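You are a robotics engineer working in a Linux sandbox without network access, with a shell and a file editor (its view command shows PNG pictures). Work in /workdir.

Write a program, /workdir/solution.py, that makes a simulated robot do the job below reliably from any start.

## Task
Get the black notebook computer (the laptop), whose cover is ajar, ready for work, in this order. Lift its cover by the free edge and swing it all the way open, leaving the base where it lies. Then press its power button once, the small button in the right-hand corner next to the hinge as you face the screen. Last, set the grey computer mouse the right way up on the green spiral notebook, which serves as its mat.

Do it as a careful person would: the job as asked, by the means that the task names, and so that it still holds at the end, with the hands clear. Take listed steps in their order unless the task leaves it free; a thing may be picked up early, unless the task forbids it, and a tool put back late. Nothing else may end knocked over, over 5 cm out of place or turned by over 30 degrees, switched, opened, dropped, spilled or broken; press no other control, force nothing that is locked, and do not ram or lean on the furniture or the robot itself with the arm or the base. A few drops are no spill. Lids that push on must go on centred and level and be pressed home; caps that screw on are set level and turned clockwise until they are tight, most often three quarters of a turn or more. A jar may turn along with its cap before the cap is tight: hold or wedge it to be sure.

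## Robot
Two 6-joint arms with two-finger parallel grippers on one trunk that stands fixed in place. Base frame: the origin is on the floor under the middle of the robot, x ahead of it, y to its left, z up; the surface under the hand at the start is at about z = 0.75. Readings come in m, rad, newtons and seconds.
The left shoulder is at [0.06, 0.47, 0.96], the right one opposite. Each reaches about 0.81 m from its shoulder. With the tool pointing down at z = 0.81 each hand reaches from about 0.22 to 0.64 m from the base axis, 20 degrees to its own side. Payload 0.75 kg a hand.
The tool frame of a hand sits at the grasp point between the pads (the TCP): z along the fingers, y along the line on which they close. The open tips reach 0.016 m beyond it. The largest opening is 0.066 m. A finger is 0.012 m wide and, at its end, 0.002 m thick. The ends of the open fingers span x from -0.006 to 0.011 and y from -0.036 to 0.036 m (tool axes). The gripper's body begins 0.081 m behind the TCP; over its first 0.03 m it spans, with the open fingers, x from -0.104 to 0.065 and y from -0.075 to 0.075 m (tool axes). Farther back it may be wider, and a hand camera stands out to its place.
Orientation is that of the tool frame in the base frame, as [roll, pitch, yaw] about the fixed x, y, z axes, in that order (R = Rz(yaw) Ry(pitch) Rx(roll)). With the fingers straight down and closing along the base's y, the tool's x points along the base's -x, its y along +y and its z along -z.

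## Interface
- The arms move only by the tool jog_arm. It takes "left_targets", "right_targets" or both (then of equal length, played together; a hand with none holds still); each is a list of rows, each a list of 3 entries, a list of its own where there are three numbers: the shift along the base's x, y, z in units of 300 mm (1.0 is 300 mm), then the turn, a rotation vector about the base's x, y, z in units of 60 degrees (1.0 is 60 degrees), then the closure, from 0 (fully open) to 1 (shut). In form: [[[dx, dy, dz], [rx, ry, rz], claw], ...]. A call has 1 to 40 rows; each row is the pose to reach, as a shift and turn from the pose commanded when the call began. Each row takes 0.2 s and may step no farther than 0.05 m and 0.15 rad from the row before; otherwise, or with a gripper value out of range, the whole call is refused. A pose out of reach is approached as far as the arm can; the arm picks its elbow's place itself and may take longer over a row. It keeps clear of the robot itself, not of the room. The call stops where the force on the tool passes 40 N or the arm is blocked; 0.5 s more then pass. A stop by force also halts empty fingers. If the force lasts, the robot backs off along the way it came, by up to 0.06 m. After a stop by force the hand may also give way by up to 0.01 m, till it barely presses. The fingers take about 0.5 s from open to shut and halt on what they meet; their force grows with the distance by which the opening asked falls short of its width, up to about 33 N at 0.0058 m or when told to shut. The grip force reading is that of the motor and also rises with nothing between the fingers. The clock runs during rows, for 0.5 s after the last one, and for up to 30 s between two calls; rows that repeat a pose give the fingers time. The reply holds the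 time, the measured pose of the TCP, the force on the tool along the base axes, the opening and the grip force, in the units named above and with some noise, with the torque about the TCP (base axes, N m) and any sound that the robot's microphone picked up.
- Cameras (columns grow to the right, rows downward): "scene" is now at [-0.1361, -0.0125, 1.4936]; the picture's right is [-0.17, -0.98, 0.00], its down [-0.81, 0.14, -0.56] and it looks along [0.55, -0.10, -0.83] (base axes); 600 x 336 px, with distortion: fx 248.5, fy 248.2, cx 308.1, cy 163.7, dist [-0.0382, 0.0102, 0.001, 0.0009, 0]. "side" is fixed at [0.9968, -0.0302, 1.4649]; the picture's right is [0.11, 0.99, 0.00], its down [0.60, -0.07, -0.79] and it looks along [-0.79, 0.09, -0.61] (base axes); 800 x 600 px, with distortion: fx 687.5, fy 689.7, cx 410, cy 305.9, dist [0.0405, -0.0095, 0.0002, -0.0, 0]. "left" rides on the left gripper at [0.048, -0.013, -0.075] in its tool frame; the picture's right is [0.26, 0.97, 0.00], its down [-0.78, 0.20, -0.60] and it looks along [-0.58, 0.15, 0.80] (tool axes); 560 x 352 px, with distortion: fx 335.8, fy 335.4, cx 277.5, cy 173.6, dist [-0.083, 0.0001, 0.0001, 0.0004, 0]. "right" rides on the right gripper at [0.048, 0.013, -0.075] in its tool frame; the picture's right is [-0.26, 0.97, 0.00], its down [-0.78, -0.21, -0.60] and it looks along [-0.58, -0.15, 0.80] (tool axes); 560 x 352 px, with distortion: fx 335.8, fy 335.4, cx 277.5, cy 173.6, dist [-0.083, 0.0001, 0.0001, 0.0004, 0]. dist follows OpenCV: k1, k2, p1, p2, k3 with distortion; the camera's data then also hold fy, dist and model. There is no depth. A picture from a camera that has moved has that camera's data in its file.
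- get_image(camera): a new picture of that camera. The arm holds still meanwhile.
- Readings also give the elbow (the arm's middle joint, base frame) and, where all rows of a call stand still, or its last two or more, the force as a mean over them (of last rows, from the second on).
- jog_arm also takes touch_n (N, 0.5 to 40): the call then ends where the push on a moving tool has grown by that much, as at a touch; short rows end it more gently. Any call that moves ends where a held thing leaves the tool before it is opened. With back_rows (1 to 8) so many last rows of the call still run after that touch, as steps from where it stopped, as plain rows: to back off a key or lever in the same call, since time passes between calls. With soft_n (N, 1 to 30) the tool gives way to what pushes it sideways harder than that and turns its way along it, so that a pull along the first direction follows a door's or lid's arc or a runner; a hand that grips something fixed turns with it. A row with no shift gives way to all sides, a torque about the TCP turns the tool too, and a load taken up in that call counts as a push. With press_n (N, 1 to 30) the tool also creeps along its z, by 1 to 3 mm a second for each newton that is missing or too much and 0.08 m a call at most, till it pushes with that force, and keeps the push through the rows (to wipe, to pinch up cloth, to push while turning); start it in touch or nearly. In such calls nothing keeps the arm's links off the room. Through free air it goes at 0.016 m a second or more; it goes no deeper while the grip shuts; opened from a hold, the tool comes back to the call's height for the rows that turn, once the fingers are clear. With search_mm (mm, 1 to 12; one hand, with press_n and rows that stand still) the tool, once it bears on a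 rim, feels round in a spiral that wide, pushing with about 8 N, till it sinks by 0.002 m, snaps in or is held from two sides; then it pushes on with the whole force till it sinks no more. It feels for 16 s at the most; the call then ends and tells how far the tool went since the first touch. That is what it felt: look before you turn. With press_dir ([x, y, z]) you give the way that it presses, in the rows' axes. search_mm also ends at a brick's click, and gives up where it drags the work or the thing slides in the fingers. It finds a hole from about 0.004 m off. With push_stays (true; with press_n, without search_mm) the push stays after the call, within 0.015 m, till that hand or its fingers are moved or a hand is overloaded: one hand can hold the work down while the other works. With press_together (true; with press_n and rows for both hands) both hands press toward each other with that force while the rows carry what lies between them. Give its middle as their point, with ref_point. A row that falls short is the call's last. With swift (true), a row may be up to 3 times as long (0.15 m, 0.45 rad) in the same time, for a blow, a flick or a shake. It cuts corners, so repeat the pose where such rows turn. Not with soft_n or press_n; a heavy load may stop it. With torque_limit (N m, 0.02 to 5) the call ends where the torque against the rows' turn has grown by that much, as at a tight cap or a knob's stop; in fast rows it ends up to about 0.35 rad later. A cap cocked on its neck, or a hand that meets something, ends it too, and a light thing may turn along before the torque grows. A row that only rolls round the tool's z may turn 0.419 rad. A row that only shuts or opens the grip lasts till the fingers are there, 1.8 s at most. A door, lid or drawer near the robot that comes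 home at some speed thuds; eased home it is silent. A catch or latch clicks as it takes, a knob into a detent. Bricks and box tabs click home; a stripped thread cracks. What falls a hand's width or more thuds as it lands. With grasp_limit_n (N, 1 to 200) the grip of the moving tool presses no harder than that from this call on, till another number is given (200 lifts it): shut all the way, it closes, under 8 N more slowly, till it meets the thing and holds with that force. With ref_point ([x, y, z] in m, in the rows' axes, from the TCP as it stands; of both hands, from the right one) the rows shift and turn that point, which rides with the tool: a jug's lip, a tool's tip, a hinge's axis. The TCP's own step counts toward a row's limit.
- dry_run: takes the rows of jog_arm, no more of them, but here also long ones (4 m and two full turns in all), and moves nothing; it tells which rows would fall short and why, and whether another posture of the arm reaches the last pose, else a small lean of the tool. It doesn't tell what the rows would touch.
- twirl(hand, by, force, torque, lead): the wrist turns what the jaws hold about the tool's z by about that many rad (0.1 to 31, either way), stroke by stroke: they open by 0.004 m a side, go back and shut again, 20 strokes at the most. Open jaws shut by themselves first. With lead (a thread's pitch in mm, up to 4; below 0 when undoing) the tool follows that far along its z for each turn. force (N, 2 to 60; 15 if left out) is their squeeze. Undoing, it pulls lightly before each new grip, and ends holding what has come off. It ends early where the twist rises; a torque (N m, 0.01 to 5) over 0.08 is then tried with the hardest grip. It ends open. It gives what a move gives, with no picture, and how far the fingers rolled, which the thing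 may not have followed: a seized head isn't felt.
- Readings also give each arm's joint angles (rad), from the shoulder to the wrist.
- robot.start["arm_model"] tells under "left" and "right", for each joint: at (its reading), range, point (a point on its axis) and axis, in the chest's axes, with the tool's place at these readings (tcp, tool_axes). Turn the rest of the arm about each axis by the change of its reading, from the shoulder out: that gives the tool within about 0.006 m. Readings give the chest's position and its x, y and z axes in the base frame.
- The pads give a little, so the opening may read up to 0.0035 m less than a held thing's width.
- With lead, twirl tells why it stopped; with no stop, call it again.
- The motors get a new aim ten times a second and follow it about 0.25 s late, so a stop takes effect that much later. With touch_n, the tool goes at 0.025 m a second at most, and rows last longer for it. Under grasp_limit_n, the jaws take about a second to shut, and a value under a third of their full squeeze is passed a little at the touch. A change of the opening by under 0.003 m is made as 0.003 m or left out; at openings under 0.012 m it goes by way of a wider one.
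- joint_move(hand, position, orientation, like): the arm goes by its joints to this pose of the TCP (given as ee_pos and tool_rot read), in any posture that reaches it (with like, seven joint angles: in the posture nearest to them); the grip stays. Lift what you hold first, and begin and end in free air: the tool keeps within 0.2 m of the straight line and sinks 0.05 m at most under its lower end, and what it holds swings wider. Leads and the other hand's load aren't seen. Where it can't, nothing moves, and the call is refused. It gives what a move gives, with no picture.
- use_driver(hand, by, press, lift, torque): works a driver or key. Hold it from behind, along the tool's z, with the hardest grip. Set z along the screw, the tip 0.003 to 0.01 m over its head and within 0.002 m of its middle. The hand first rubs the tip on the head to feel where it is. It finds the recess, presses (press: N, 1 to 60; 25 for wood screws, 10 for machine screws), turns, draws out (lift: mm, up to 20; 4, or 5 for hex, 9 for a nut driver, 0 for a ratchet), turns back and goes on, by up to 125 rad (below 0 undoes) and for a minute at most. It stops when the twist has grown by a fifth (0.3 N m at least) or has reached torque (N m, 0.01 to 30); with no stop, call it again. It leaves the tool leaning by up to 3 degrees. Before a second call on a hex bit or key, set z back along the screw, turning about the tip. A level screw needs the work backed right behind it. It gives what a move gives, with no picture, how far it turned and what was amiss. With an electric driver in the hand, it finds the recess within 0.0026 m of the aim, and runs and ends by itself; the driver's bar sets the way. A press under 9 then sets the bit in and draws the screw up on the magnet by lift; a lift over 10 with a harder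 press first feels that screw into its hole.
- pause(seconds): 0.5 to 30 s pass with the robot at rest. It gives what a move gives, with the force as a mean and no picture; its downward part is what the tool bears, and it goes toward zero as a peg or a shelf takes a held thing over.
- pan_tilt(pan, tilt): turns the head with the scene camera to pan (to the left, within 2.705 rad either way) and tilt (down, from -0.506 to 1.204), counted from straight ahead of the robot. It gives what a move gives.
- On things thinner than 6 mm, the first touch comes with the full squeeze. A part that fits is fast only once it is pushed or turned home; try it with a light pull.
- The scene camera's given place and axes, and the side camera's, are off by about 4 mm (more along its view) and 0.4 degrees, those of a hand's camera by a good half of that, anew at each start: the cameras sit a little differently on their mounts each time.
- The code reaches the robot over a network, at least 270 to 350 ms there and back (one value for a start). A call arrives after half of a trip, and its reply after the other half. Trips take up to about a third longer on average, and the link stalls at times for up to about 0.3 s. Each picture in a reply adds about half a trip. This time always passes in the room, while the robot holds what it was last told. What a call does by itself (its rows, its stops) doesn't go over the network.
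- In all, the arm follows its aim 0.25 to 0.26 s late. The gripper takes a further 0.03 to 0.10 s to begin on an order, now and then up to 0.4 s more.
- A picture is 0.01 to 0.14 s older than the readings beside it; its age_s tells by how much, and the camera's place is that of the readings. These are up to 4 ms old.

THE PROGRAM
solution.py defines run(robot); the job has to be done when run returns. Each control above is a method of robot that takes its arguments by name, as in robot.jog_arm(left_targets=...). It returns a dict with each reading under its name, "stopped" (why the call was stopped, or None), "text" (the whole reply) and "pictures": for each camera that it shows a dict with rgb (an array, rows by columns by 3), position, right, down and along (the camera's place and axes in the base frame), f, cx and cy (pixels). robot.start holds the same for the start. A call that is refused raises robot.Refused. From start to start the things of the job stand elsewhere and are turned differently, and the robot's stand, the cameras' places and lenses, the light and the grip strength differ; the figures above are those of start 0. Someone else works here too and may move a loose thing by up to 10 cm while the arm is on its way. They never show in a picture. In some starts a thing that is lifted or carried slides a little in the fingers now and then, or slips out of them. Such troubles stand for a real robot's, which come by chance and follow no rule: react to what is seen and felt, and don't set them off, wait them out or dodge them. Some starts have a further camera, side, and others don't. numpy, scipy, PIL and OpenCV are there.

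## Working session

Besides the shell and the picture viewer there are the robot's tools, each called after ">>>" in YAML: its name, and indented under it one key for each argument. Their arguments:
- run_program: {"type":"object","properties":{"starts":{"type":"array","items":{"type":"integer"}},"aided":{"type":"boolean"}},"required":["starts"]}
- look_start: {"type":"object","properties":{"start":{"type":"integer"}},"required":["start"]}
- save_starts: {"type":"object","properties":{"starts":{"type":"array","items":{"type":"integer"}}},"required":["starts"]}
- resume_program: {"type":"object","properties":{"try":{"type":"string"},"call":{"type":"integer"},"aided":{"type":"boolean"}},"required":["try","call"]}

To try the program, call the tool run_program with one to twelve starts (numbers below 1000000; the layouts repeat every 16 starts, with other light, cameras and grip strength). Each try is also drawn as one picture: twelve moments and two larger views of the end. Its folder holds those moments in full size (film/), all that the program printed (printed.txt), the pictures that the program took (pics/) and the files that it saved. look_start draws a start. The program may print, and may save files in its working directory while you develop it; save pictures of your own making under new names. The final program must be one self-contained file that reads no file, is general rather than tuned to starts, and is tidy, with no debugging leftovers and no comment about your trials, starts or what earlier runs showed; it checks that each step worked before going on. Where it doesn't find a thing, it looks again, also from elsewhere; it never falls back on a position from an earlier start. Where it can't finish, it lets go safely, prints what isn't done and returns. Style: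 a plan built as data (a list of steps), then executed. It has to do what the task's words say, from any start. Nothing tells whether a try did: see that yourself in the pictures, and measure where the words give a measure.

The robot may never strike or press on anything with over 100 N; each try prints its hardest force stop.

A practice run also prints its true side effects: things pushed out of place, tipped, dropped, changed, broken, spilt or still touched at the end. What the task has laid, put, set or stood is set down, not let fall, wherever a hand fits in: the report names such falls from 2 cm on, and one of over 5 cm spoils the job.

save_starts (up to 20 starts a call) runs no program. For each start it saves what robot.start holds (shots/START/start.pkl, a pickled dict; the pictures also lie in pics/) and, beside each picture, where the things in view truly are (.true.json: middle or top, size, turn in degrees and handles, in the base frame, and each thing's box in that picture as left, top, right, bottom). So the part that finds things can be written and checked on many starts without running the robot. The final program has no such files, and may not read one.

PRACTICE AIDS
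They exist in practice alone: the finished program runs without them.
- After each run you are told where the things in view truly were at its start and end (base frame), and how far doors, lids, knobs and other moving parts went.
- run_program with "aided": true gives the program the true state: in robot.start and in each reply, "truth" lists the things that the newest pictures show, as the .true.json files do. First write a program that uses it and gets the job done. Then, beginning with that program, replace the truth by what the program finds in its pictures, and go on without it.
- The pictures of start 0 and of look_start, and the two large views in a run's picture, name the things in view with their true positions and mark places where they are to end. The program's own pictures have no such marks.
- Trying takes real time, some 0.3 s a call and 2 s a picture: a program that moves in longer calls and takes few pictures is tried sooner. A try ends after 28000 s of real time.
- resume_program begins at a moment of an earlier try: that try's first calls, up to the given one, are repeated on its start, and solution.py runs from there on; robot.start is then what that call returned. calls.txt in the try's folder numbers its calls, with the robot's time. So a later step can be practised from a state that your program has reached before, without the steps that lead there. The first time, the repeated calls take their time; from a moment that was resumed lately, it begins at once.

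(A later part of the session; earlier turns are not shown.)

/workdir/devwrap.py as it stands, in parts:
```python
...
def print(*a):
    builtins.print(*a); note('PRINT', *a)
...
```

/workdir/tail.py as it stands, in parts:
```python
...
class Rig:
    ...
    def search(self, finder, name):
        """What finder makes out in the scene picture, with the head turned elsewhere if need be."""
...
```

```bash
cd /workdir && cat tail.py
```

```text
# ---------------------------------------------------------------- the robot

class Arm:
    """One arm. Moves count from the measured pose, which works off the lag of the soft joints."""

    def __init__(self, rig, name, side):
        self.rig, self.name = rig, name
        self.shoulder = np.array([0.06, 0.47 * side, 0.96])
        self.rest = Pose(self.shoulder + [0.24, 0, 0.12], pointing(90, 90))
        self.rest_posture = [0, -0.4, 0, 2.0, 0, 1.6, 1.57 * side]
        self.resting = False
        self.model = ArmModel(rig.readings["arm_model"][name], rig.readings["chest position"])
        self.joint_error, self.camera_error = np.zeros_like(JOINT_SPREAD), np.zeros(3)
        self.aim = self.reading("ee_pos")
        self.opening = OPEN
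        self.trail = []  # the poses by which the hand gets back into free air, the nearest last

    def reading(self, name):
        return np.array(self.rig.readings[f"{self.name}_{name}"])

    @property
    def pose(self):
        rot = Rotation.from_euler("xyz", self.reading("tool_rot")).as_matrix()
        return self.model.corrected(self.reading("ee_pos"), rot, self.reading("joint angles"), self.joint_error)

    @property
    def lag(self):
        """How far the motors' aim is ahead of the hand."""
        return self.aim - self.reading("ee_pos")

    @property
    def force(self):
        return self.reading("contact_force")

    @property
    def width(self):
        return float(self.reading("grip_width"))

    def rows(self, shift, rot, opening, step):
        spin = Rotation.from_matrix(rot @ self.pose.rot.T).as_rotvec()
        change = opening - self.opening
        count = int(np.clip(np.ceil(max(np.linalg.norm(shift) / step, abs(change) / 2 / step,
                                        np.linalg.norm(spin) / 0.12)), 1, 30))
        return [[(shift * part / 0.3).tolist(), (spin * part / np.radians(60)).tolist(),
                 float(np.clip(1 - (self.opening + change * part) / OPEN, 0, 1))]
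                for part in np.arange(1, count + 1) / count]

    def move(self, goal=None, opening=None, step=0.025, keep_lag=True, linger=0, **options):
        """One straight move in rows of step; without keep_lag, goal is the motors' aim, so their push is known."""
        goal = goal or self.pose
        opening = self.opening if opening is None else opening
        start = self.pose.pos
        shift = goal.pos - (start if keep_lag else start + self.lag)
        rows = self.rows(shift, goal.rot, opening, step)
        reply = self.rig.call("jog_arm", **{self.name + "_targets": rows + rows[-1:] * linger}, **options)
        self.aim = self.aim + (self.pose.pos - start if "out of reach" in reply["text"] else shift)
        self.opening = opening
        moved(self, goal, reply)  #DEV
        self.rig.heed_stop(reply)

    def reach(self, goal, within=0.012, **options):
        for _ in range(3):
            self.move(goal, **options)
            if np.linalg.norm(goal.pos - self.pose.pos) < within:
                break

    def creep(self, goal, step, start=None):
        """Keep to a straight line by short moves, each of which corrects the one before."""
        start = start or self.pose
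        way, spin = goal.pos - start.pos, Rotation.from_matrix(goal.rot @ start.rot.T).as_rotvec()
        length = np.linalg.norm(way)
        for _ in range(int((length + 0.04) / step)):
            done = (self.pose.pos - start.pos) @ unit(way)
            if done > length - step / 3:
                break
            part = min((done + step) / length, 1)
            rot = Rotation.from_rotvec(part * spin).as_matrix() @ start.rot
            self.move(Pose(start.pos + part * way, rot), step=0.012)

    def can_reach(self, goal):
        rows = self.rows(goal.pos - self.pose.pos - self.lag, goal.rot, self.opening, 0.04)
        return "fall short" not in self.rig.call("dry_run", **{self.name + "_targets": rows})["text"]

    def travel(self, goal, posture):
        reply = self.rig.call("joint_move", hand=self.name, position=goal.pos.tolist(), like=list(map(float, posture)),
                              orientation=Rotation.from_matrix(goal.rot).as_euler("xyz").tolist())
        self.aim, self.resting = goal.pos, goal is self.rest and not reply["stopped"]
        moved(self, goal, reply)  #DEV
        self.rig.heed_stop(reply)

    def enter(self, trail, posture, opening=OPEN):
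        """Swing over to the first pose, set the fingers and go on through the others."""
        self.travel(trail[0], posture)
        if opening != self.opening:
            self.move(opening=opening)
        self.trail = trail[:1]
        for pose in trail[1:]:
            self.move(pose, step=0.015)
            self.trail.append(pose)

    def bear_down(self, goal, force, depth=0.02, until=lambda: False):
        """Sink in short steps till the hand bears on something with about that force."""
        stalled = False
        for _ in range(30):
            height, load = self.pose.pos[2], self.force[2] - FRICTION
            if until() or load > force and (stalled or load > 10):
                return
            if height < goal.pos[2] - depth:
                break
            drop = np.clip((force + 5 - load) / STIFFNESS, 0.002, 0.006)
            over = self.pose if stalled or load > 5 else goal
            self.move(Pose(np.r_[over.pos[:2], height - drop], over.rot), step=0.003)
            stalled = height - self.pose.pos[2] < drop / 2
        raise Trouble(f"the {self.name} hand felt nothing under it")

    def ease(self):
        """Take the push off what the hand bears on, without lifting it."""
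        for _ in range(6):
            if self.force[2] > FRICTION - 2:
                self.move(shifted(self.pose, 0.0025 * Z))

    def withdraw(self):
        """Back out along the trail and go to rest with open fingers."""
        while self.trail:
            with suppress(Trouble):
                self.reach(self.trail.pop())
        if not self.resting:
            self.travel(self.rest, self.rest_posture)
        if self.opening != OPEN:
            self.move(opening=OPEN)

    def look(self, calibrate=False):
        """A picture from the hand; with open fingers it can also tell how the camera sits."""
        view, joints = self.rig.look(self.name), self.reading("joint angles")
        view = view.placed(*self.model.corrected(view.position, view.axes, joints, self.joint_error))
        if calibrate:
            self.camera_error = find_fingertips(view, self.pose) - FINGERTIPS
            note('camera', self.camera_error * 1000)  #DEV
        view.position -= self.pose.rot @ self.camera_error
        return view


class Rig:
    """The robot with its newest readings and what it has heard."""

    def __init__(self, robot):
        self.robot, self.readings = robot, dict(robot.start)
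        self.clicks = self.button_clicks = 0
        self.mount_error = self.last_laptop = None
        self.felt_stop = False
        self.arms = self.left, self.right = Arm(self, "left", 1), Arm(self, "right", -1)

    def call(self, control, **arguments):
        try:
            reply = getattr(self.robot, control)(**arguments)
        except self.robot.Refused as refusal:
            raise Trouble(f"{control} was refused ({refusal})") from None
        self.readings.update(reply)
        self.clicks += str(reply.get("heard")).count("click")
        return reply

    def heed_stop(self, reply):
        """A stop of either arm resets the aims of both."""
        if reply["stopped"]:
            for arm in self.arms:
                arm.aim = arm.reading("ee_pos")
            raise Trouble(reply["stopped"])

    def look(self, camera):
        return View(self.call("get_image", camera=camera)["pictures"][camera])

    def scene(self):
        view = self.look("scene").remounted(self.mount_error)
        view.position += HEAD_OFFSET
        return view

    def search(self, finder, name):
        """What finder makes out in the scene picture, with the head turned elsewhere if need be."""
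        for pan, tilt in HEAD_POSTURES:
            found = finder(self.scene())
            if found is not None:
                return found
            self.call("pan_tilt", pan=pan, tilt=tilt)
        raise Trouble(f"the {name} is nowhere to be seen")

    def laptop(self):
        self.last_laptop = self.search(lambda view: find_laptop(view, self.last_laptop), "laptop")
        return self.last_laptop

    def notebook(self):
        return self.search(find_notebook, "notebook")

    def clear_hands(self):
        for arm, _ in itertools.product(self.arms, range(2)):
            with suppress(Trouble):
                arm.withdraw()


# ---------------------------------------------------------------- lining up eyes and hands

def confirm_place(rig, laptop, within):
    """The laptop must still lie where it was seen before the hand came."""
    now = find_laptop(rig.scene())
    if now is not None and now.distance(laptop) > within:
        raise Trouble("the laptop has moved")


def calibrate_head(rig):
    """Whichever way the head is turned, its camera must put the laptop in the same place."""
    sightings = []
    for pan, tilt in HEAD_POSTURES:
        rig.call("pan_tilt", pan=pan, tilt=tilt)
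        view = rig.look("scene")
        laptop = find_laptop(view)
        if laptop is not None:
            sightings.append((view, laptop.at(-0.1 * X)))
    rig.mount_error = mount_error(sightings)


def uncalibrated_arms(rig):
    return [arm for arm in rig.arms if not arm.joint_error.any()]


def calibrate_arms(rig):
    """Whichever way a hand is turned, its camera must put the laptop where the head's camera does."""
    for arm in uncalibrated_arms(rig):
        laptop, sightings = rig.laptop(), []
        for posture in LOOK_POSTURES[arm.name]:
            arm.travel(arm.model.tool(posture), posture)
            sightings.append((rig.look(arm.name), arm.reading("joint angles")))
        arm.withdraw()
        confirm_place(rig, laptop, 0.006)
        error = joint_error(arm.model, sightings, laptop)
        if error is None:
            raise Trouble(f"the {arm.name} hand's camera did not make out the laptop")
        arm.joint_error = error


# ---------------------------------------------------------------- the cover

def hook(laptop, side, angle, depth=0.027, opening=OPEN, gap=0.0, back=0.0):
    """The left hand with its lower finger by depth past the free edge and gap short of the cover, then drawn back."""
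    dip = np.interp(angle, [42, 54, 62, 105], [37, 45, 45, 14])  # steep enough to slide, then flat for the long reach
    skew = np.interp(angle, [20, 46, 105], [25, 27, 22])
    rot = laptop.axes @ turn("y", dip) @ turn("z", -skew) @ pointing(0, 0, 90)
    edge = turn("y", angle) @ [-COVER_LENGTH, side, -gap]
    tip = edge + turn("y", max(angle, dip)) @ X * depth - turn("y", dip) @ X * back
    return Pose(laptop.at(tip) - rot @ [0, -opening / 2, FINGERTIPS[2]], rot)


def hook_trail(laptop, side, angle):
    """The way in: down in front of the cover till its edge is midway between the fingers, then forward."""
    before = hook(laptop, side, angle, 0.025, gap=OPEN / 2, back=0.046 * np.cos(np.radians(angle)))
    return [shifted(before, 0.07 * Z), shifted(before, 0.02 * Z), before, hook(laptop, side, angle, 0.025, gap=0.016)]


def hooked_angle(left, laptop, side):
    """The cover's angle as the lower finger tells it; the way out follows the cover."""
    x, _, z = laptop.local(left.pose.pos + left.pose.rot @ [0, -left.width / 2, FINGERTIPS[2]])
    angle = np.degrees(np.arctan2(z, -x))
    angle += 0.09 * max(38 - angle, 0)
    left.trail = hook_trail(laptop, side, angle)
    if np.hypot(x, z) > COVER_LENGTH + 0.005:
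        del left.trail[1:]
        raise Trouble("the finger slipped off the cover")
    return angle


def lift_cover(rig):
    """One finger pins the base from the side while the other hand levers the free edge up.

    The arm is too soft to lift the stiff cover, so it follows with open jaws and the shutting finger lifts.
    """
    laptop, left, right = rig.laptop(), rig.left, rig.right
    rot = laptop.axes @ pointing(27, 105, 27)
    pin = Pose(laptop.at([BASE_FRONT + 0.055, 0.025 - HALF_WIDTH, 0]) - rot @ [0, -0.008, FINGERTIPS[2]], rot)
    way = np.array([[0.008, -0.09, 0.11], [0.008, -0.06, 0.016], [0.008, 0, 0.018]]) @ laptop.axes.T
    right.enter([shifted(pin, offset) for offset in way], SIDE_HOLD_POSTURE, 0.016)
    right.bear_down(pin, 17, depth=0.03)
    confirm_place(rig, laptop, 0.02)

    side, angle = max(-0.03, 0.3 * laptop.origin[0] - laptop.origin[1] - 0.28), laptop.angle
    left.enter(hook_trail(laptop, side, angle), HOOK_POSTURE)
    try:
        for _ in range(14):
            for ahead, opening, inward in ((0, OPEN, 0.007), (6, 0.014, -0.007)):
                goal = shifted(hook(laptop, side, angle + ahead, 0.032, opening), laptop.axes @ [inward, 0, 0.03])
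                left.move(goal, opening, step=0.007, keep_lag=False)
                angle = max(hooked_angle(left, laptop, side), angle - 2)
            note('felt', round(angle, 1))  #DEV
            if angle > HALF_OPEN + 5:
                break
    finally:
        left.move(shifted(left.pose, 0.01 * Z), OPEN, keep_lag=False, linger=2)


def swing_cover(rig):
    """One hand presses on the palm rest while the other pushes the free edge round to the hinge's stop."""
    laptop, right = rig.laptop(), rig.right
    side = np.clip(laptop.origin[0] - laptop.origin[1] - 0.535, 0.075, 0.125)
    rot = laptop.axes @ pointing(68, 87, -95)
    pin = Pose(laptop.at([BASE_FRONT + 0.032, side, 0.01]) - rot @ Z * FINGERTIPS[2], rot)
    way = np.array([[-0.055, -0.15, 0.25], [-0.045, -0.01, 0.07], [0.005, 0.005, 0.02], [0, 0, 0]]) @ laptop.axes.T
    right.enter([shifted(pin, offset) for offset in way], TOP_HOLD_POSTURE, 0.0)
    pressing = dict(press_n=18, press_dir=[0, 0, -1], push_stays=True)
    right.move(linger=9, **pressing)
    right.trail[-2:] = [shifted(right.pose, 0.03 * Z)]
    right.move(shifted(right.pose, -0.016 * X), step=0.002, linger=2, **pressing)  # braces against the other hand
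    try:
        push_to_stop(rig, laptop, side + 0.015)
    finally:
        right.move(shifted(right.pose, 0.008 * X))


def push_to_stop(rig, laptop, side):
    """Push the cover on in strokes; at the hinge's stop the hand falls behind its aim."""
    left, angle, least_lag = rig.left, laptop.angle, np.inf
    left.enter(hook_trail(laptop, side, angle), HOOK_POSTURE)
    for _ in range(20):
        goal = hook(laptop, side, angle + np.clip(FULLY_OPEN - 5 - angle, 2, 8))
        most_lift = np.interp(angle, [55, 85], [0.042, 0.012])  # with more, the finger would spring over the edge
        left.move(shifted(goal, min(most_lift - left.lag[2], 0) * Z), step=0.007)
        angle, lag = hooked_angle(left, laptop, side), np.linalg.norm(left.lag[:2])
        note('felt', round(angle, 1))  #DEV
        rig.felt_stop = angle > FULLY_OPEN - 7 and lag > least_lag + 0.006
        if rig.felt_stop or angle > FULLY_OPEN + 11:
            break
        if angle > FULLY_OPEN - 12:
            least_lag = min(least_lag, lag)
    left.move(shifted(left.pose, 0.01 * Z), step=0.01, keep_lag=False)


def cover_is_open(rig):
    """A picture tells the angle only to a few degrees; the feel of the hinge's stop makes up for that."""
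    return rig.laptop().angle > FULLY_OPEN - (6 if rig.felt_stop else 0.5)


# ---------------------------------------------------------------- the button

def press_button(rig):
    """The right hand's camera leads the fingertips onto the button; they sink till it clicks."""
    laptop, right = rig.laptop(), rig.right
    rot = laptop.axes @ pointing(65, 0, 180)

    def over(button, back, up, aside=0.0):
        return Pose(button + laptop.axes @ [0.0015 - back, aside, up] - rot @ (FINGERTIPS - 0.005 * X), rot)

    corner = laptop.at(BUTTON_CORNER)
    right.enter([over(corner, 0.13, 0.24), over(corner, 0.045, 0.1)], BUTTON_POSTURE)
    right.look(calibrate=True)
    for aside in (0, 0.025, -0.025):
        right.move(over(corner, 0.026, 0.055, aside), 0.03, step=0.01)
        button = find_button(right.look(), corner, 0.03)
        if button is not None:
            break
    else:
        raise Trouble("the power button is nowhere to be seen")
    for back, up in ((0.016, 0.038), (0.007, 0.022)):
        right.move(over(button, back, up), step=0.008)
        button = find_button(right.look(), button, 0.015)
        if button is None:
            raise Trouble("the power button was lost from sight")
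    right.move(over(button, 0, 0.01), step=0.008)
    right.move(opening=0.0)
    right.look()  #DEV
    right.trail.append(over(button, 0.01, 0.055))
    clicks = rig.clicks
    try:
        right.bear_down(over(button, 0, 0), 24, until=lambda: rig.clicks > clicks)
    finally:
        rig.clear_hands()
        rig.call("pause", seconds=3)
        rig.button_clicks += rig.clicks - clicks


def button_was_pressed(rig):
    """Either sign will do, so that the button is never pressed a second time."""
    screen_is_lit(rig.scene(), rig.laptop())  #DEV
    return rig.button_clicks > 0 or screen_is_lit(rig.scene(), rig.laptop())


# ---------------------------------------------------------------- the mouse

def hover(left, place):
    """Bring the hand's camera straight over a place, turned so that the wrist has room left."""
    toward = place.origin - left.shoulder
    bearing = np.degrees(np.arctan2(-toward[1], toward[0]))
    heading = WRIST_RANGE - bearing - (WRIST_RANGE - bearing - place.yaw) % 180
    pose = Pose(np.r_[place.origin[:2], TABLE + 0.13], pointing(115, heading))
    if left.resting:
        left.travel(shifted(pose, 0.14 * Z), np.radians([bearing, 0, 0, 110, 0, 60, bearing + heading]))
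    left.trail = [shifted(pose, 0.14 * Z)]
    left.move(pose)
    return heading


def locate_mouse(rig, notebook):
    """Check the scene camera's guess with the hand's camera, else search round the notebook with it."""
    view = rig.scene()
    near, far = (find_mouse(view, notebook.origin - 0.15 * X, reach, least=0.8) for reach in (0.25, 0.45))
    around = [(-0.16, 0), (-0.16, 0.1), (-0.16, -0.08), (-0.07, 0), (-0.07, 0.12), (-0.16, 0.2), (0, 0.02)]
    places = [Place(notebook.origin + [x, y, 0], 90) for x, y in around]
    for place in filter(None, [near, *places, far]):
        with suppress(Trouble):
            heading = hover(rig.left, place)
            mouse = find_mouse(rig.left.look(calibrate=True), place.origin, 0.15)
            if mouse is not None:
                return mouse, heading if abs(folded(mouse.yaw - heading)) < 12 else hover(rig.left, mouse)
    raise Trouble("the mouse is nowhere to be seen")


def grasp(left, mouse, heading):
    """The fingertips on the table on both sides of the mouse's waist; near the robot the hand leans away from it."""
    for lean in range(0, 25, 4):
        rot = turn("y", lean) @ pointing(90, heading + folded(mouse.yaw - heading))
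        goal = Pose(mouse.at([0.005, 0, abs(rot[2, 1]) * OPEN / 2]) - rot @ FINGERTIPS, rot)
        if left.can_reach(shifted(goal, [-0.005, 0, -0.005])):
            break
    note('lean', lean)  #DEV
    return goal


def track_mouse(view, last):
    """The mouse near its last sighting; a faint match will do if it agrees with that."""
    mouse = find_mouse(view, last.origin, 0.12)
    if mouse is None:
        mouse = find_mouse(view, last.origin, 0.045, least=0.4)
        if mouse is None or mouse.distance(last) > 0.012 or abs(folded(mouse.yaw - last.yaw, 360)) > 8:
            raise Trouble("the mouse is no longer where it was seen")
    return mouse


def straddle_mouse(rig, notebook):
    """Close in on the mouse under the hand's camera till the fingers stand on both sides of it."""
    left = rig.left
    mouse, heading = locate_mouse(rig, notebook)
    goal = grasp(left, mouse, heading)
    for height, ahead in ((0.06, 0.035), (0.037, 0.02)):
        for _ in range(3):
            left.move(shifted(goal, goal.rot @ [ahead, 0, -height]), step=0.012)
            left.trail = [shifted(goal, 0.24 * Z), shifted(goal, 0.065 * Z)]
            before, mouse = mouse, track_mouse(left.look(), mouse)
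            if abs(folded(mouse.yaw - heading)) > 30:
                raise Trouble("the mouse has been turned")
            goal = grasp(left, mouse, heading)
            if mouse.distance(before) < height / 4:
                break
    left.creep(shifted(goal, 0.03 * Z), 0.008)
    left.bear_down(goal, 4, depth=0.018)
    left.look()  #DEV
    if left.pose.pos[2] > goal.pos[2] + 0.019:
        raise Trouble("the fingers did not get down beside the mouse")
    left.ease()
    return mouse


def holds_mouse(left):
    return left.opening == 0 and left.width > 0.045


def move_mouse(rig):
    """Carry the mouse low over the table, just as it lay, and set it down on the middle of the notebook."""
    left, notebook = rig.left, rig.notebook()
    mouse = straddle_mouse(rig, notebook)
    try:
        left.move(opening=0.0, step=1.0, grasp_limit_n=20)
        if not holds_mouse(left):
            raise Trouble("the fingers missed the mouse")
        held = left.pose
        left.creep(shifted(held, [0.015, 0, CARRY_HEIGHT - max(mouse.origin[2] - TABLE, 0)]), 0.007)
        for _ in range(3):
            goal = shifted(held, notebook.origin - mouse.origin)
            left.creep(Pose(np.r_[goal.pos[:2], left.pose.pos[2]], goal.rot), 0.015)
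            now = find_notebook(rig.scene())
            left.look()  #DEV
            if now is None or now.distance(notebook) < 0.02:
                break
            notebook = now
        if not holds_mouse(left):
            raise Trouble("the mouse slipped out of the fingers")
        left.bear_down(goal, 4, depth=0.03)
    finally:
        let_go(left, mouse)


def let_go(left, mouse):
    """Set down what the hand still holds and open it slowly.

    The mouse's round sole tips easily to its right, so the fingers keep a little to its left as they rise.
    """
    if holds_mouse(left) and left.force[2] < FRICTION + 4:
        with suppress(Trouble):
            left.bear_down(left.pose, 4, depth=0.06)
    left.trail = [shifted(left.pose, (left.rest.pos - left.pose.pos) * [0.2, 0.2, 0.7])]
    left.ease()
    clear = shifted(left.pose, mouse.axes @ [0, 0.001, 0])
    left.move(opening=OPEN, step=0.0016, linger=3)
    left.creep(shifted(clear, 0.024 * Z), 0.003, start=clear)
    left.creep(shifted(clear, 0.05 * Z), 0.01)
    left.move(shifted(left.pose, left.pose.rot @ [0.035, 0, -0.02]))  #DEV
    left.look()  #DEV


def mouse_on_notebook(rig):
    notebook = rig.notebook()
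    mouse = find_mouse(rig.scene(), notebook.origin, 0.08)
    return mouse is not None and notebook.margin(mouse.at(SHELL)) > 0.003


# ---------------------------------------------------------------- the plan

Step = namedtuple("Step", "name act done attempts")

PLAN = [
    Step("line up the head's camera", calibrate_head, lambda rig: rig.mount_error is not None, 2),
    Step("line up the hands", calibrate_arms, lambda rig: not uncalibrated_arms(rig), 4),
    Step("lift the cover by its free edge", lift_cover, lambda rig: rig.laptop().angle > HALF_OPEN, 4),
    Step("swing the cover all the way open", swing_cover, cover_is_open, 4),
    Step("press the power button once", press_button, button_was_pressed, 4),
    Step("set the mouse on the notebook", move_mouse, mouse_on_notebook, 8),
    Step("leave the cover all the way open", swing_cover, cover_is_open, 1),
]


def carry_out(rig, step):
    """Act till the step's check holds, with the hands clear for each check."""
    for attempt in range(step.attempts + 1):
        rig.clear_hands()
        try:
            if step.done(rig):
                return True
            note('=====', step.name, attempt)  #DEV
            if attempt < step.attempts:
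                step.act(rig)
        except Trouble as trouble:
            print(f"Trying to {step.name}: {trouble}.")
    return False


def run(robot):
    rig = Rig(robot)
    for number, step in enumerate(PLAN):
        if not carry_out(rig, step):
            print("Not done: " + "; ".join(rest.name for rest in PLAN[number:]) + ".")
            return
    print("All steps are done.")
```

```bash
cd /workdir && cat mk.sh e21.py t35.py; python3 t35.py 042 push_to_s "ang dep sid lx ly lz F dx"
```

```text
#!/bin/bash
# mk.sh dev|final
if [ "$1" = final ]; then cat head.py tail.py | grep -v '#DEV' > solution.py; else cat head.py tail.py devwrap.py $2 > solution.py; fi
python3 -m py_compile solution.py && wc -l solution.py
def real_run(robot):
    rig = Rig(robot)
    for step in PLAN[:-3]:
        if not carry_out(rig, step._replace(attempts=2)): break
# depth of the lower fingertip past the true free edge, per stroke of the swing (or lift)
from head import *
import pickle,sys,re,glob
who='l '+(sys.argv[2] if len(sys.argv)>2 else 'swing_cov')
for d in [d for n in sys.argv[1].split(',') for d in sorted(glob.glob(f'runs/{n}_*'))]:
    L=pickle.load(open(d+'/log.pkl','rb')); O=open(d+'/out.txt').read().split('\n'); out=[]
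    for k,l in enumerate(O):
        if who in l or (' l enter' in l and who in O[k+1]):
            r=L[int(l.split()[0])][1]; rot=Rotation.from_euler('xyz',r['left_tool_rot']).as_matrix()
            g=lambda p:np.array(re.search(p+r' \[(.*?)\]',l).group(1).split(),float)
            tip=g(r'^\d+ l \S+')/1000+rot@[0,-r['left_grip_width']/2,.0165]
            m=re.search(r'lid (\S+) \[(\S+) (\S+) \S+\] (\S+)',l); a,dx,dy,yaw=map(float,m.groups())
            p0=[o for o in L[0][1]['truth'] if o['name']=='laptop lid'][0]['pivot']
            q=Laptop(p0[0]+dx/1000,p0[1]+dy/1000,yaw,a).local(tip)@turn('y',a)
            out.append((a,1000*(q[0]+COVER_LENGTH),1000*q[1],*g('lag'),np.linalg.norm(g(' F')),dx))
    print(d[5:]); o=np.round(out).astype(int).T
    for n,r in zip(('ang','dep','sid','lx','ly','lz','F','dx'),o):
        if n in (sys.argv[3] if len(sys.argv)>3 else 'ang dep lz F').split(): print(f'  {n:3s}',' '.join(f'{v:3d}' for v in r))
042_start125
  ang  49  50  56  63  63  64  70  77  86  94  99 101 102 103 104
  dep  24  28  28  26  29  32  31  28  24  28  27  26  27  27  26
  sid  88  82  82  80  88  81  80  82  90  87  88  87  87  87  88
  lx    2  20  23  26   2  22  26  28  24  24  25  26  27  30  -1
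  ly   -4   1   6  10  -3   5  11  17  15  18  20  22  24  26  -1
  lz    7  26  32  36   9  22  28  27  14  12  11  10   9   7  10
  F    10  34  28   7  15  30  27  24  25  24  21  23  18  22   3
  dx    2   2   3   3  -2  -1   0   0   0   0   0   0   0   0   0
042_start2002
  ang  49  50  58  66  74  82  90  98 100 102 104 105 105 105
  dep  28  31  30  29  24  16  25  25  25  25  26  26  26  29
  sid  93  89  90  89  87  79  90  91  91  91  92  92  91  96
  lx    3  15  13  12  12  16  18  17  18  17  18  19  21   0
  ly   -4  -1  -1  -1   2  11  13  14  15  16  17  19  22  -2
  lz    8  24  29  33  30  15  13  11   8   5   3  -1  -5  12
  F    14  32  28  28  28  22  25  24  24  22  22  30  34  18
  dx    4   6   7   7   7   7   7   7   7   7   7   8  11  11
042_start2004
  ang  47  48  53  62  69  78  88  97 100 102 102
  dep  27  29  29  23  23  22  25  27  29  29  31
  sid 139 130 130 133 133 137 142 137 138 138 140
  lx    2  18  23  23  26  25  19  18  21  22   0
  ly   -4   2   9  13  17  19  16  19  21  24  -2
  lz    9  30  39  37  34  23  17  11  11  11  12
  F    16  37  25  31  30  29  29  26  27  28  23
  dx   10  12  12  12  12  12  12  12  12  12  12
042_start2020
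  ang  46  47  52  61  69  77  86  95 100 102 104 104
  dep  29  32  30  24  24  23  25  29  29  28  28  30
  sid 145 136 135 139 139 138 147 144 145 144 144 146
  lx    2  18  22  22  24  24  20  19  20  22  23   0
  ly   -5   2   8  11  15  20  18  19  21  23  25  -1
  lz    8  30  40  38  34  25  17  13  12  12  11  13
  F    16  38  28  35  32  30  30  29  27  28  29  20
  dx   13  15  15  16  16  16  16  16  16  16  16  16
```

```bash
cd /workdir && for s in 125 2002 2004 2020; do echo == $s; grep -n -E 'push_to_s|felt|swing_cov|blocked|=====' runs/042_start$s/out.txt | awk '/swing the cover/{p=1} p' | cut -c1-250; done | head -150
```

```text
== 125
90:   #84 ===== swing the cover all the way open 0
97:91 r swing_cov [237 -51 781] e [1 5 -21] 2 lag [-2 -4 22] F [-2 -10 25] w 0 | lid 49.2 [2 3 0] -0.6
98:92 r swing_cov [237 -51 780] e [16 1 -0] 2 lag [-18 -4 22] F [11 -4 26] w 0 | lid 49.1 [2 3 0] -1.1
103:97 l push_to_s [322 -39 972] e [-17 -6 -17] 2 lag [20 1 26] F [-19 27 -8] w 66 | lid 50.5 [2 2 0] -1.1 R [238 -50 780] [10 -6 22]
104:   #97 felt 51.3
105:98 l push_to_s [342 -38 986] e [-3 -5 -6] 1 lag [23 6 32] F [-18 18 -12] w 66 | lid 56.5 [3 2 0] -1.1 R [238 -49 780] [8 -11 32]
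106:   #98 felt 57.8
107:99 l push_to_s [361 -38 1000] e [-3 -5 -4] 1 lag [26 10 36] F [2 -6 3] w 66 | lid 63.3 [3 3 0] -1.7 R [237 -48 780] [7 -11 29] stops so far: 1 stopped in row 5 (right hand): the arm was blocked (hand on something outside); the commanded pose is n
108:100 r swing_cov [238 -48 780] e [-8 -0 0] 1 lag [8 0 0] F [-5 -20 31] w 0 | lid 63.3 [3 3 0] -1.7 stops so far: 1
109:   #100 PRINT Trying to swing the cover all the way open: stopped in row 5 (right hand): the arm was blocked (hand on something outside); the commanded pose is now the measured one.
124:   #114 ===== swing the cover all the way open 1
131:121 r swing_cov [236 -56 781] e [1 5 -21] 2 lag [-1 -3 21] F [-4 -12 24] w 0 | lid 63.3 [-2 3 0] 0.6 stops so far: 1
132:122 r swing_cov [236 -55 781] e [16 1 -0] 2 lag [-17 -4 21] F [9 -7 22] w 0 | lid 63.2 [-2 3 0] 0.6 stops so far: 1
137:127 l push_to_s [358 -42 998] e [-19 -8 -14] 3 lag [22 5 22] F [-20 22 -3] w 66 | lid 64.1 [-1 3 0] 0.6 R [236 -54 780] [8 -6 24] stops so far: 1
138:   #127 felt 64.4
139:128 l push_to_s [378 -41 1007] e [-4 -7 -6] 1 lag [26 11 28] F [-20 17 -8] w 66 | lid 70.0 [0 3 0] -0.0 R [237 -53 780] [8 -7 24] stops so far: 1
140:   #128 felt 70.8
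141:129 l push_to_s [400 -39 1018] e [-2 -5 -1] 1 lag [28 17 27] F [-20 11 -6] w 66 | lid 77.1 [0 3 0] -0.0 R [237 -52 780] [4 -11 26] stops so far: 1
142:   #129 felt 77.9
143:130 l push_to_s [430 -32 1027] e [4 2 11] 1 lag [24 15 14] F [-21 14 -1] w 66 | lid 86.3 [0 3 0] -0.0 R [237 -52 780] [7 -12 26] stops so far: 1
144:   #130 felt 87.3
145:131 l push_to_s [458 -35 1022] e [1 -2 1] 0 lag [24 18 12] F [-20 14 2] w 66 | lid 94.3 [0 3 0] -0.0 R [237 -52 780] [7 -12 26] stops so far: 1
146:   #131 felt 95.5
147:132 l push_to_s [472 -34 1021] e [-0 -1 0] 0 lag [25 20 11] F [-18 10 2] w 66 | lid 98.9 [0 3 0] -0.0 R [237 -52 780] [6 -12 26] stops so far: 1
148:   #132 felt 100.0
149:133 l push_to_s [478 -35 1020] e [-0 -2 0] 0 lag [26 22 10] F [-20 11 2] w 66 | lid 100.7 [0 3 0] -0.0 R [237 -52 780] [6 -10 26] stops so far: 1
150:   #133 felt 101.9
151:134 l push_to_s [483 -35 1018] e [-2 -2 1] 0 lag [27 24 9] F [-17 5 4] w 66 | lid 102.2 [0 3 0] -0.0 R [237 -52 780] [6 -11 26] stops so far: 1
152:   #134 felt 103.4
153:135 l push_to_s [487 -35 1017] e [-3 -2 1] 0 lag [30 26 7] F [-21 6 3] w 66 | lid 103.4 [0 3 0] -0.0 R [237 -52 780] [6 -10 26] stops so far: 1
154:   #135 felt 104.6
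155:136 l push_to_s [488 -34 1017] e [1 1 -10] 0 lag [-1 -1 10] F [1 -2 2] w 66 | lid 103.6 [0 3 0] -0.0 R [237 -52 780] [2 -10 16] stops so far: 2 stopped in row 2 (right hand): the arm was blocked (hand on something outside); the commanded pose is 
156:137 r swing_cov [243 -53 782] e [-1 -1 2] 0 lag [1 1 -2] F [-6 -10 4] w 0 | lid 103.6 [0 3 0] -0.0 stops so far: 2
157:   #137 PRINT Trying to swing the cover all the way open: stopped in row 2 (right hand): the arm was blocked (hand on something outside); the commanded pose is now the measured one.
== 2002
77:   #75 ===== swing the cover all the way open 0
84:82 r swing_cov [296 50 790] e [2 5 -13] 2 lag [0 -4 16] F [-5 -11 22] w 0 | lid 49.0 [4 0 0] -0.6
85:83 r swing_cov [296 50 790] e [16 0 0] 2 lag [-16 -4 16] F [11 5 22] w 0 | lid 48.9 [4 0 0] -1.1
90:88 l push_to_s [380 67 968] e [-13 -1 -19] 3 lag [15 -1 24] F [-22 22 -8] w 66 | lid 50.4 [6 -1 0] -1.7 R [298 50 790] [10 2 20]
91:   #88 felt 50.6
92:89 l push_to_s [401 68 985] e [2 0 -6] 1 lag [13 -1 29] F [-19 18 -9] w 66 | lid 57.7 [7 -1 0] -1.7 R [298 51 790] [9 0 22]
93:   #89 felt 58.2
94:90 l push_to_s [424 66 1001] e [1 -1 -3] 0 lag [12 -1 33] F [-19 18 -11] w 66 | lid 65.9 [7 -1 0] -1.7 R [298 50 789] [8 1 23]
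95:   #90 felt 66.0
96:91 l push_to_s [447 64 1017] e [0 -2 3] 1 lag [12 2 30] F [-21 18 -6] w 66 | lid 74.3 [7 -1 0] -1.7 R [298 50 789] [8 2 21]
97:   #91 felt 74.2
98:92 l push_to_s [470 56 1032] e [-3 -10 17] 3 lag [16 11 15] F [-20 10 1] w 66 | lid 82.2 [7 -1 0] -1.7 R [298 50 789] [8 -1 23]
99:   #92 felt 81.9
100:93 l push_to_s [498 64 1027] e [-1 -2 3] 1 lag [18 13 13] F [-22 12 2] w 66 | lid 90.2 [7 -1 0] -1.7 R [298 50 789] [8 0 21]
101:   #93 felt 89.6
102:94 l push_to_s [525 64 1025] e [0 -2 4] 1 lag [17 14 11] F [-22 10 3] w 66 | lid 98.4 [7 -1 0] -1.7 R [298 50 789] [8 -1 22]
103:   #94 felt 97.8
104:95 l push_to_s [531 64 1024] e [-1 -1 3] 0 lag [18 15 8] F [-22 9 5] w 66 | lid 100.4 [7 -1 0] -1.7 R [298 51 789] [7 -1 21]
105:   #95 felt 99.7
106:96 l push_to_s [538 64 1023] e [1 -1 3] 0 lag [17 16 5] F [-20 8 6] w 66 | lid 102.4 [7 -1 0] -1.7 R [298 51 789] [8 -0 22]
107:   #96 felt 101.7
108:97 l push_to_s [543 64 1020] e [-1 -1 3] 1 lag [18 17 3] F [-20 6 6] w 66 | lid 104.1 [7 -1 0] -1.7 R [298 51 789] [8 -0 22]
109:   #97 felt 103.4
110:98 l push_to_s [548 63 1019] e [-1 -2 3] 0 lag [19 19 -1] F [-26 11 9] w 66 | lid 105.0 [8 -2 0] -2.3 R [299 51 790] [7 -1 20]
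111:   #98 felt 104.8
112:99 l push_to_s [553 61 1019] e [-2 -3 5] 1 lag [21 22 -5] F [-30 11 11] w 65 | lid 105.0 [11 -2 0] -2.9 R [301 52 789] [6 -4 21]
113:   #99 felt 105.9
114:100 l push_to_s [552 64 1017] e [-0 3 -12] 4 lag [0 -2 12] F [-11 14 1] w 66 | lid 105.0 [11 -3 0] -2.9 R [301 53 789] [5 -7 28]
115:101 r swing_cov [301 53 789] e [-8 0 0] 1 lag [-13 -7 17] F [-4 -16 23] w 0 | lid 105.0 [11 -3 0] -2.9
== 2004
87:   #82 ===== swing the cover all the way open 0
94:89 r swing_cov [354 -7 787] e [3 4 -14] 2 lag [-2 -3 18] F [-5 -9 22] w 0 | lid 47.2 [10 -5 0] -2.3
95:90 r swing_cov [353 -7 787] e [16 0 -0] 2 lag [-18 -3 18] F [10 4 22] w 0 | lid 47.2 [10 -5 0] -2.9
100:95 l push_to_s [430 5 963] e [-15 -8 -19] 2 lag [18 2 30] F [-25 26 -8] w 66 | lid 47.7 [12 -7 0] -3.4 R [356 -7 787] [10 1 19]
101:   #95 felt 48.2
102:96 l push_to_s [445 5 976] e [-5 -7 -9] 1 lag [23 9 39] F [-20 11 -10] w 66 | lid 53.2 [12 -7 0] -3.4 R [356 -6 787] [7 -1 22]
103:   #96 felt 53.7
104:97 l push_to_s [467 8 998] e [-1 -3 2] 1 lag [23 13 37] F [-23 16 -14] w 66 | lid 61.6 [12 -6 0] -3.4 R [356 -6 787] [6 -4 24]
105:   #97 felt 61.9
106:98 l push_to_s [489 6 1011] e [-3 -5 4] 1 lag [26 17 34] F [-25 13 -9] w 66 | lid 69.3 [12 -6 0] -3.4 R [356 -5 787] [6 -4 22]
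107:   #98 felt 69.2
108:99 l push_to_s [516 8 1023] e [1 -2 11] 2 lag [25 19 23] F [-25 15 -2] w 66 | lid 78.5 [12 -6 0] -3.4 R [356 -6 787] [5 -5 23]
109:   #99 felt 78.0
110:100 l push_to_s [549 11 1026] e [6 3 6] 1 lag [19 16 17] F [-25 14 2] w 66 | lid 88.3 [12 -6 0] -3.4 R [356 -6 787] [6 -5 22]
111:   #100 felt 87.6
112:101 l push_to_s [577 4 1024] e [2 -3 6] 1 lag [18 19 11] F [-22 12 5] w 66 | lid 97.2 [12 -6 0] -3.4 R [356 -6 787] [6 -4 24]
113:   #101 felt 96.0
114:102 l push_to_s [587 4 1020] e [-3 -3 -0] 1 lag [21 21 11] F [-24 12 5] w 66 | lid 100.5 [12 -6 0] -3.4 R [356 -6 787] [6 -4 24]
115:   #102 felt 99.3
116:103 l push_to_s [593 4 1019] e [-1 -3 -0] 1 lag [22 24 11] F [-25 12 5] w 66 | lid 102.2 [12 -6 0] -3.4 R [356 -6 787] [5 -4 22]
117:   #103 felt 101.0
118:104 l push_to_s [593 5 1017] e [-0 2 -12] 3 lag [0 -2 12] F [-14 18 3] w 66 | lid 102.4 [12 -6 0] -3.4 R [356 -5 787] [5 -6 26]
119:105 r swing_cov [356 -5 787] e [-8 0 0] 1 lag [-13 -4 18] F [-9 -17 26] w 0 | lid 102.4 [12 -6 0] -3.4
== 2020
94:   #87 ===== swing the cover all the way open 0
101:94 r swing_cov [361 -1 781] e [4 0 -25] 1 lag [-2 -5 23] F [-4 -7 21] w 0 | lid 46.4 [13 -9 0] -3.4 the right wrist leant on something, up to 5 N
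102:95 r swing_cov [361 -1 781] e [16 0 0] 2 lag [-18 -5 23] F [12 5 21] w 0 | lid 46.4 [13 -9 0] -3.4
107:100 l push_to_s [437 8 960] e [-16 -7 -20] 3 lag [18 2 30] F [-27 26 -7] w 66 | lid 47.2 [15 -11 0] -4.0 R [363 -1 781] [9 -0 22]
108:   #100 felt 47.2
109:101 l push_to_s [452 8 974] e [-4 -7 -10] 1 lag [22 8 40] F [-22 14 -11] w 66 | lid 52.5 [15 -11 0] -4.6 R [364 -0 781] [8 -3 21]
110:   #101 felt 52.7
111:102 l push_to_s [474 11 997] e [-0 -3 2] 1 lag [22 11 38] F [-26 18 -16] w 66 | lid 60.8 [16 -11 0] -4.6 R [364 1 781] [7 -3 23]
112:   #102 felt 61.0
113:103 l push_to_s [497 9 1010] e [-2 -4 3] 1 lag [24 15 34] F [-26 16 -9] w 66 | lid 68.6 [16 -11 0] -4.6 R [364 1 781] [6 -3 24]
114:   #103 felt 68.7
115:104 l push_to_s [524 6 1022] e [1 -5 10] 2 lag [24 20 25] F [-26 15 -3] w 66 | lid 77.3 [16 -11 0] -4.6 R [364 1 781] [8 -4 23]
116:   #104 felt 77.2
117:105 l push_to_s [555 12 1026] e [4 3 8] 1 lag [20 18 17] F [-26 15 2] w 66 | lid 86.5 [16 -11 0] -4.6 R [364 1 781] [7 -3 23]
118:   #105 felt 86.4
119:106 l push_to_s [582 6 1022] e [0 -2 4] 1 lag [19 19 13] F [-25 13 5] w 66 | lid 94.9 [16 -11 0] -4.6 R [364 1 781] [6 -3 23]
120:   #106 felt 94.6
121:107 l push_to_s [599 5 1020] e [-1 -2 1] 0 lag [20 21 12] F [-24 12 6] w 66 | lid 100.2 [16 -11 0] -4.6 R [364 1 781] [7 -3 22]
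122:   #107 felt 99.9
123:108 l push_to_s [604 4 1019] e [-1 -2 0] 0 lag [22 23 12] F [-25 12 6] w 66 | lid 102.0 [16 -11 0] -4.6 R [364 1 781] [6 -3 22]
124:   #108 felt 101.5
125:109 l push_to_s [609 4 1018] e [-1 -2 0] 0 lag [23 25 11] F [-26 11 6] w 66 | lid 103.6 [16 -11 0] -4.6 R [364 1 781] [6 -4 23]
126:   #109 felt 103.1
127:110 l push_to_s [609 5 1016] e [-0 1 -13] 3 lag [0 -1 13] F [-13 15 3] w 66 | lid 103.9 [16 -11 0] -4.6 R [364 1 781] [5 -6 26]
128:111 r swing_cov [364 1 781] e [-8 0 0] 1 lag [-12 -6 23] F [-10 -20 28] w 0 | lid 103.9 [16 -11 0] -4.6
```

```bash
cd /workdir && cat > t36.py <<'E'
import re,glob,sys,numpy as np
for d in sorted(glob.glob('runs/0*')):
    if int(d[5:8])<int(sys.argv[1]): continue
    try: O=open(d+'/out.txt').read()
    except: continue
    for seg in O.split('===== ')[1:]:
        if not seg.startswith(('swing','leave')): continue
        ls=[l for l in seg.split('\n') if ' r swing_cov' in l]
        if len(ls)<2: continue
        l=ls[1]
        g=lambda p,l=l:np.array(re.search(p+r' \[(.*?)\]',l).group(1).split(),float)
        R=[np.array(m.split(),float) for m in re.findall(r' R \[.*?\] \[(.*?)\]',seg)]
        R=np.array(R) if R else np.zeros((1,3))
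        print(d[5:],g(r'swing_cov'),g('lag'),round(np.linalg.norm(g('lag'))),'Fmax',np.round(np.abs(R).max(0)),'BLOCK' if '(right hand): the arm was blocked' in seg else '')
E
python3 t36.py 26
```

```text
026_start101 [301.  -6. 782.] [-10.  -4.  23.] 25 Fmax [ 6. 10. 26.] 
026_start102 [297.   6. 782.] [-10.  -3.  21.] 23 Fmax [ 6.  8. 26.] 
026_start104 [306.  31. 783.] [-7. -3. 24.] 25 Fmax [ 7. 11. 26.] 
026_start106 [298.  -0. 782.] [-9. -4. 22.] 24 Fmax [ 6.  7. 24.] 
026_start107 [302.  -1. 779.] [-9. -5. 26.] 28 Fmax [ 6.  9. 28.] 
026_start113 [313. -36. 790.] [-10.  -2.  13.] 17 Fmax [ 7.  7. 26.] 
026_start115 [310. -52. 781.] [-9. -3. 22.] 24 Fmax [ 6. 11. 29.] 
029_start104 [309.   1. 783.] [-10.  -4.  23.] 25 Fmax [ 7. 10. 26.] 
029_start108 [251. -48. 778.] [-10.  -3.  23.] 25 Fmax [ 7. 15. 37.] 
029_start124 [251. -51. 778.] [-9. -4. 24.] 26 Fmax [ 5. 12. 30.] BLOCK
029_start125 [260. -53. 782.] [-9. -4. 20.] 22 Fmax [ 5. 13. 29.] 
029_start125 [254. -58. 782.] [-10.  -4.  19.] 22 Fmax [ 5.  6. 27.] 
029_start140 [264. -48. 778.] [-9. -4. 24.] 26 Fmax [ 6. 12. 27.] 
029_start140 [260. -52. 778.] [-9. -5. 24.] 26 Fmax [ 6. 11. 28.] 
029_start140 [257. -54. 778.] [-8. -5. 24.] 26 Fmax [ 5.  8. 27.] 
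029_start140 [252. -58. 778.] [-8. -5. 24.] 26 Fmax [ 6.  8. 27.] 
029_start141 [260. -52. 782.] [-9. -4. 21.] 23 Fmax [ 6.  9. 28.] 
030_start140 [270. -47. 778.] [-10.  -4.  24.] 26 Fmax [ 7. 14. 28.] 
030_start156 [249. -50. 778.] [-9. -4. 24.] 26 Fmax [ 5. 10. 27.] 
030_start160 [304.  46. 780.] [-9. -5. 25.] 27 Fmax [ 7.  8. 26.] 
030_start161 [297. -42. 790.] [-9. -4. 14.] 17 Fmax [ 7.  6. 26.] 
030_start162 [295.  46. 782.] [-8. -6. 24.] 26 Fmax [ 5.  7. 25.] 
030_start163 [300. -48. 782.] [-9. -5. 21.] 23 Fmax [ 6. 10. 28.] 
030_start164 [352. -54. 783.] [-9. -3. 21.] 23 Fmax [ 5.  6. 26.] 
030_start166 [304.  -2. 782.] [-9. -3. 22.] 24 Fmax [ 6. 11. 28.] 
037_start1001 [308.   2. 789.] [-9. -3. 16.] 19 Fmax [ 6.  8. 25.] 
037_start2002 [307.  51. 790.] [-8. -5. 17.] 19 Fmax [ 6. 11. 26.] 
037_start2004 [396.  10. 787.] [-10.  -3.  18.] 21 Fmax [ 6.  5. 21.] 
037_start2004 [407.  12. 787.] [-9. -3. 19.] 21 Fmax [ 7.  3. 21.] 
037_start2004 [416.  12. 787.] [-10.  -2.  19.] 22 Fmax [ 8.  8. 21.] 
037_start2004 [472.  -3. 787.] [-5. -9. -3.] 11 Fmax [12. 12. 22.] 
037_start2012 [260. -48. 781.] [-9. -4. 21.] 23 Fmax [ 6.  9. 28.] 
037_start2013 [253. -50. 781.] [-9. -4. 20.] 22 Fmax [ 6. 10. 28.] 
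037_start2014 [307.  -0. 785.] [-10.  -3.  19.] 22 Fmax [ 8. 12. 29.] 
038_start2004 [363.   3. 783.] [-10.  -4.  21.] 24 Fmax [ 6.  6. 23.] 
038_start2020 [377.  15. 783.] [-11.  -3.  22.] 25 Fmax [ 7. 10. 23.] 
038_start2036 [355.  -5. 784.] [-9. -4. 22.] 24 Fmax [ 6.  7. 25.] 
039_start2004 [377.  10. 787.] [-11.  -2.  19.] 22 Fmax [ 7.  9. 23.] 
039_start2020 [388.  13. 781.] [-11.  -4.  24.] 27 Fmax [ 8.  7. 23.] 
039_start2020 [395.  16. 781.] [-10.  -2.  25.] 27 Fmax [ 7.  9. 21.] 
041_start125 [232. -51. 781.] [-15.  -4.  21.] 26 Fmax [10. 11. 26.] 
041_start125 [243. -43. 781.] [-16.  -4.  21.] 27 Fmax [11. 11. 28.] BLOCK
041_start2002 [295.  50. 789.] [-15.  -4.  17.] 23 Fmax [10.  8. 24.] 
041_start2002 [280.  55. 790.] [-15.  -5.  17.] 23 Fmax [10.  5. 25.] BLOCK
041_start2004 [351. -15. 786.] [-16.  -4.  19.] 25 Fmax [10.  6. 24.] 
041_start2004 [340. -16. 786.] [-15.  -3.  18.] 24 Fmax [10.  8. 26.] 
041_start2020 [363. -11. 782.] [-16.  -3.  22.] 27 Fmax [11.  9. 26.] 
042_start125 [237. -51. 780.] [-18.  -4.  22.] 29 Fmax [12. 20. 32.] BLOCK
042_start125 [236. -55. 781.] [-17.  -4.  21.] 27 Fmax [ 9. 12. 28.] BLOCK
042_start2002 [296.  50. 790.] [-16.  -4.  16.] 23 Fmax [10. 16. 28.] 
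042_start2004 [353.  -7. 787.] [-18.  -3.  18.] 26 Fmax [11. 17. 26.] 
042_start2020 [361.  -1. 781.] [-18.  -5.  23.] 30 Fmax [11. 21. 28.] 
```

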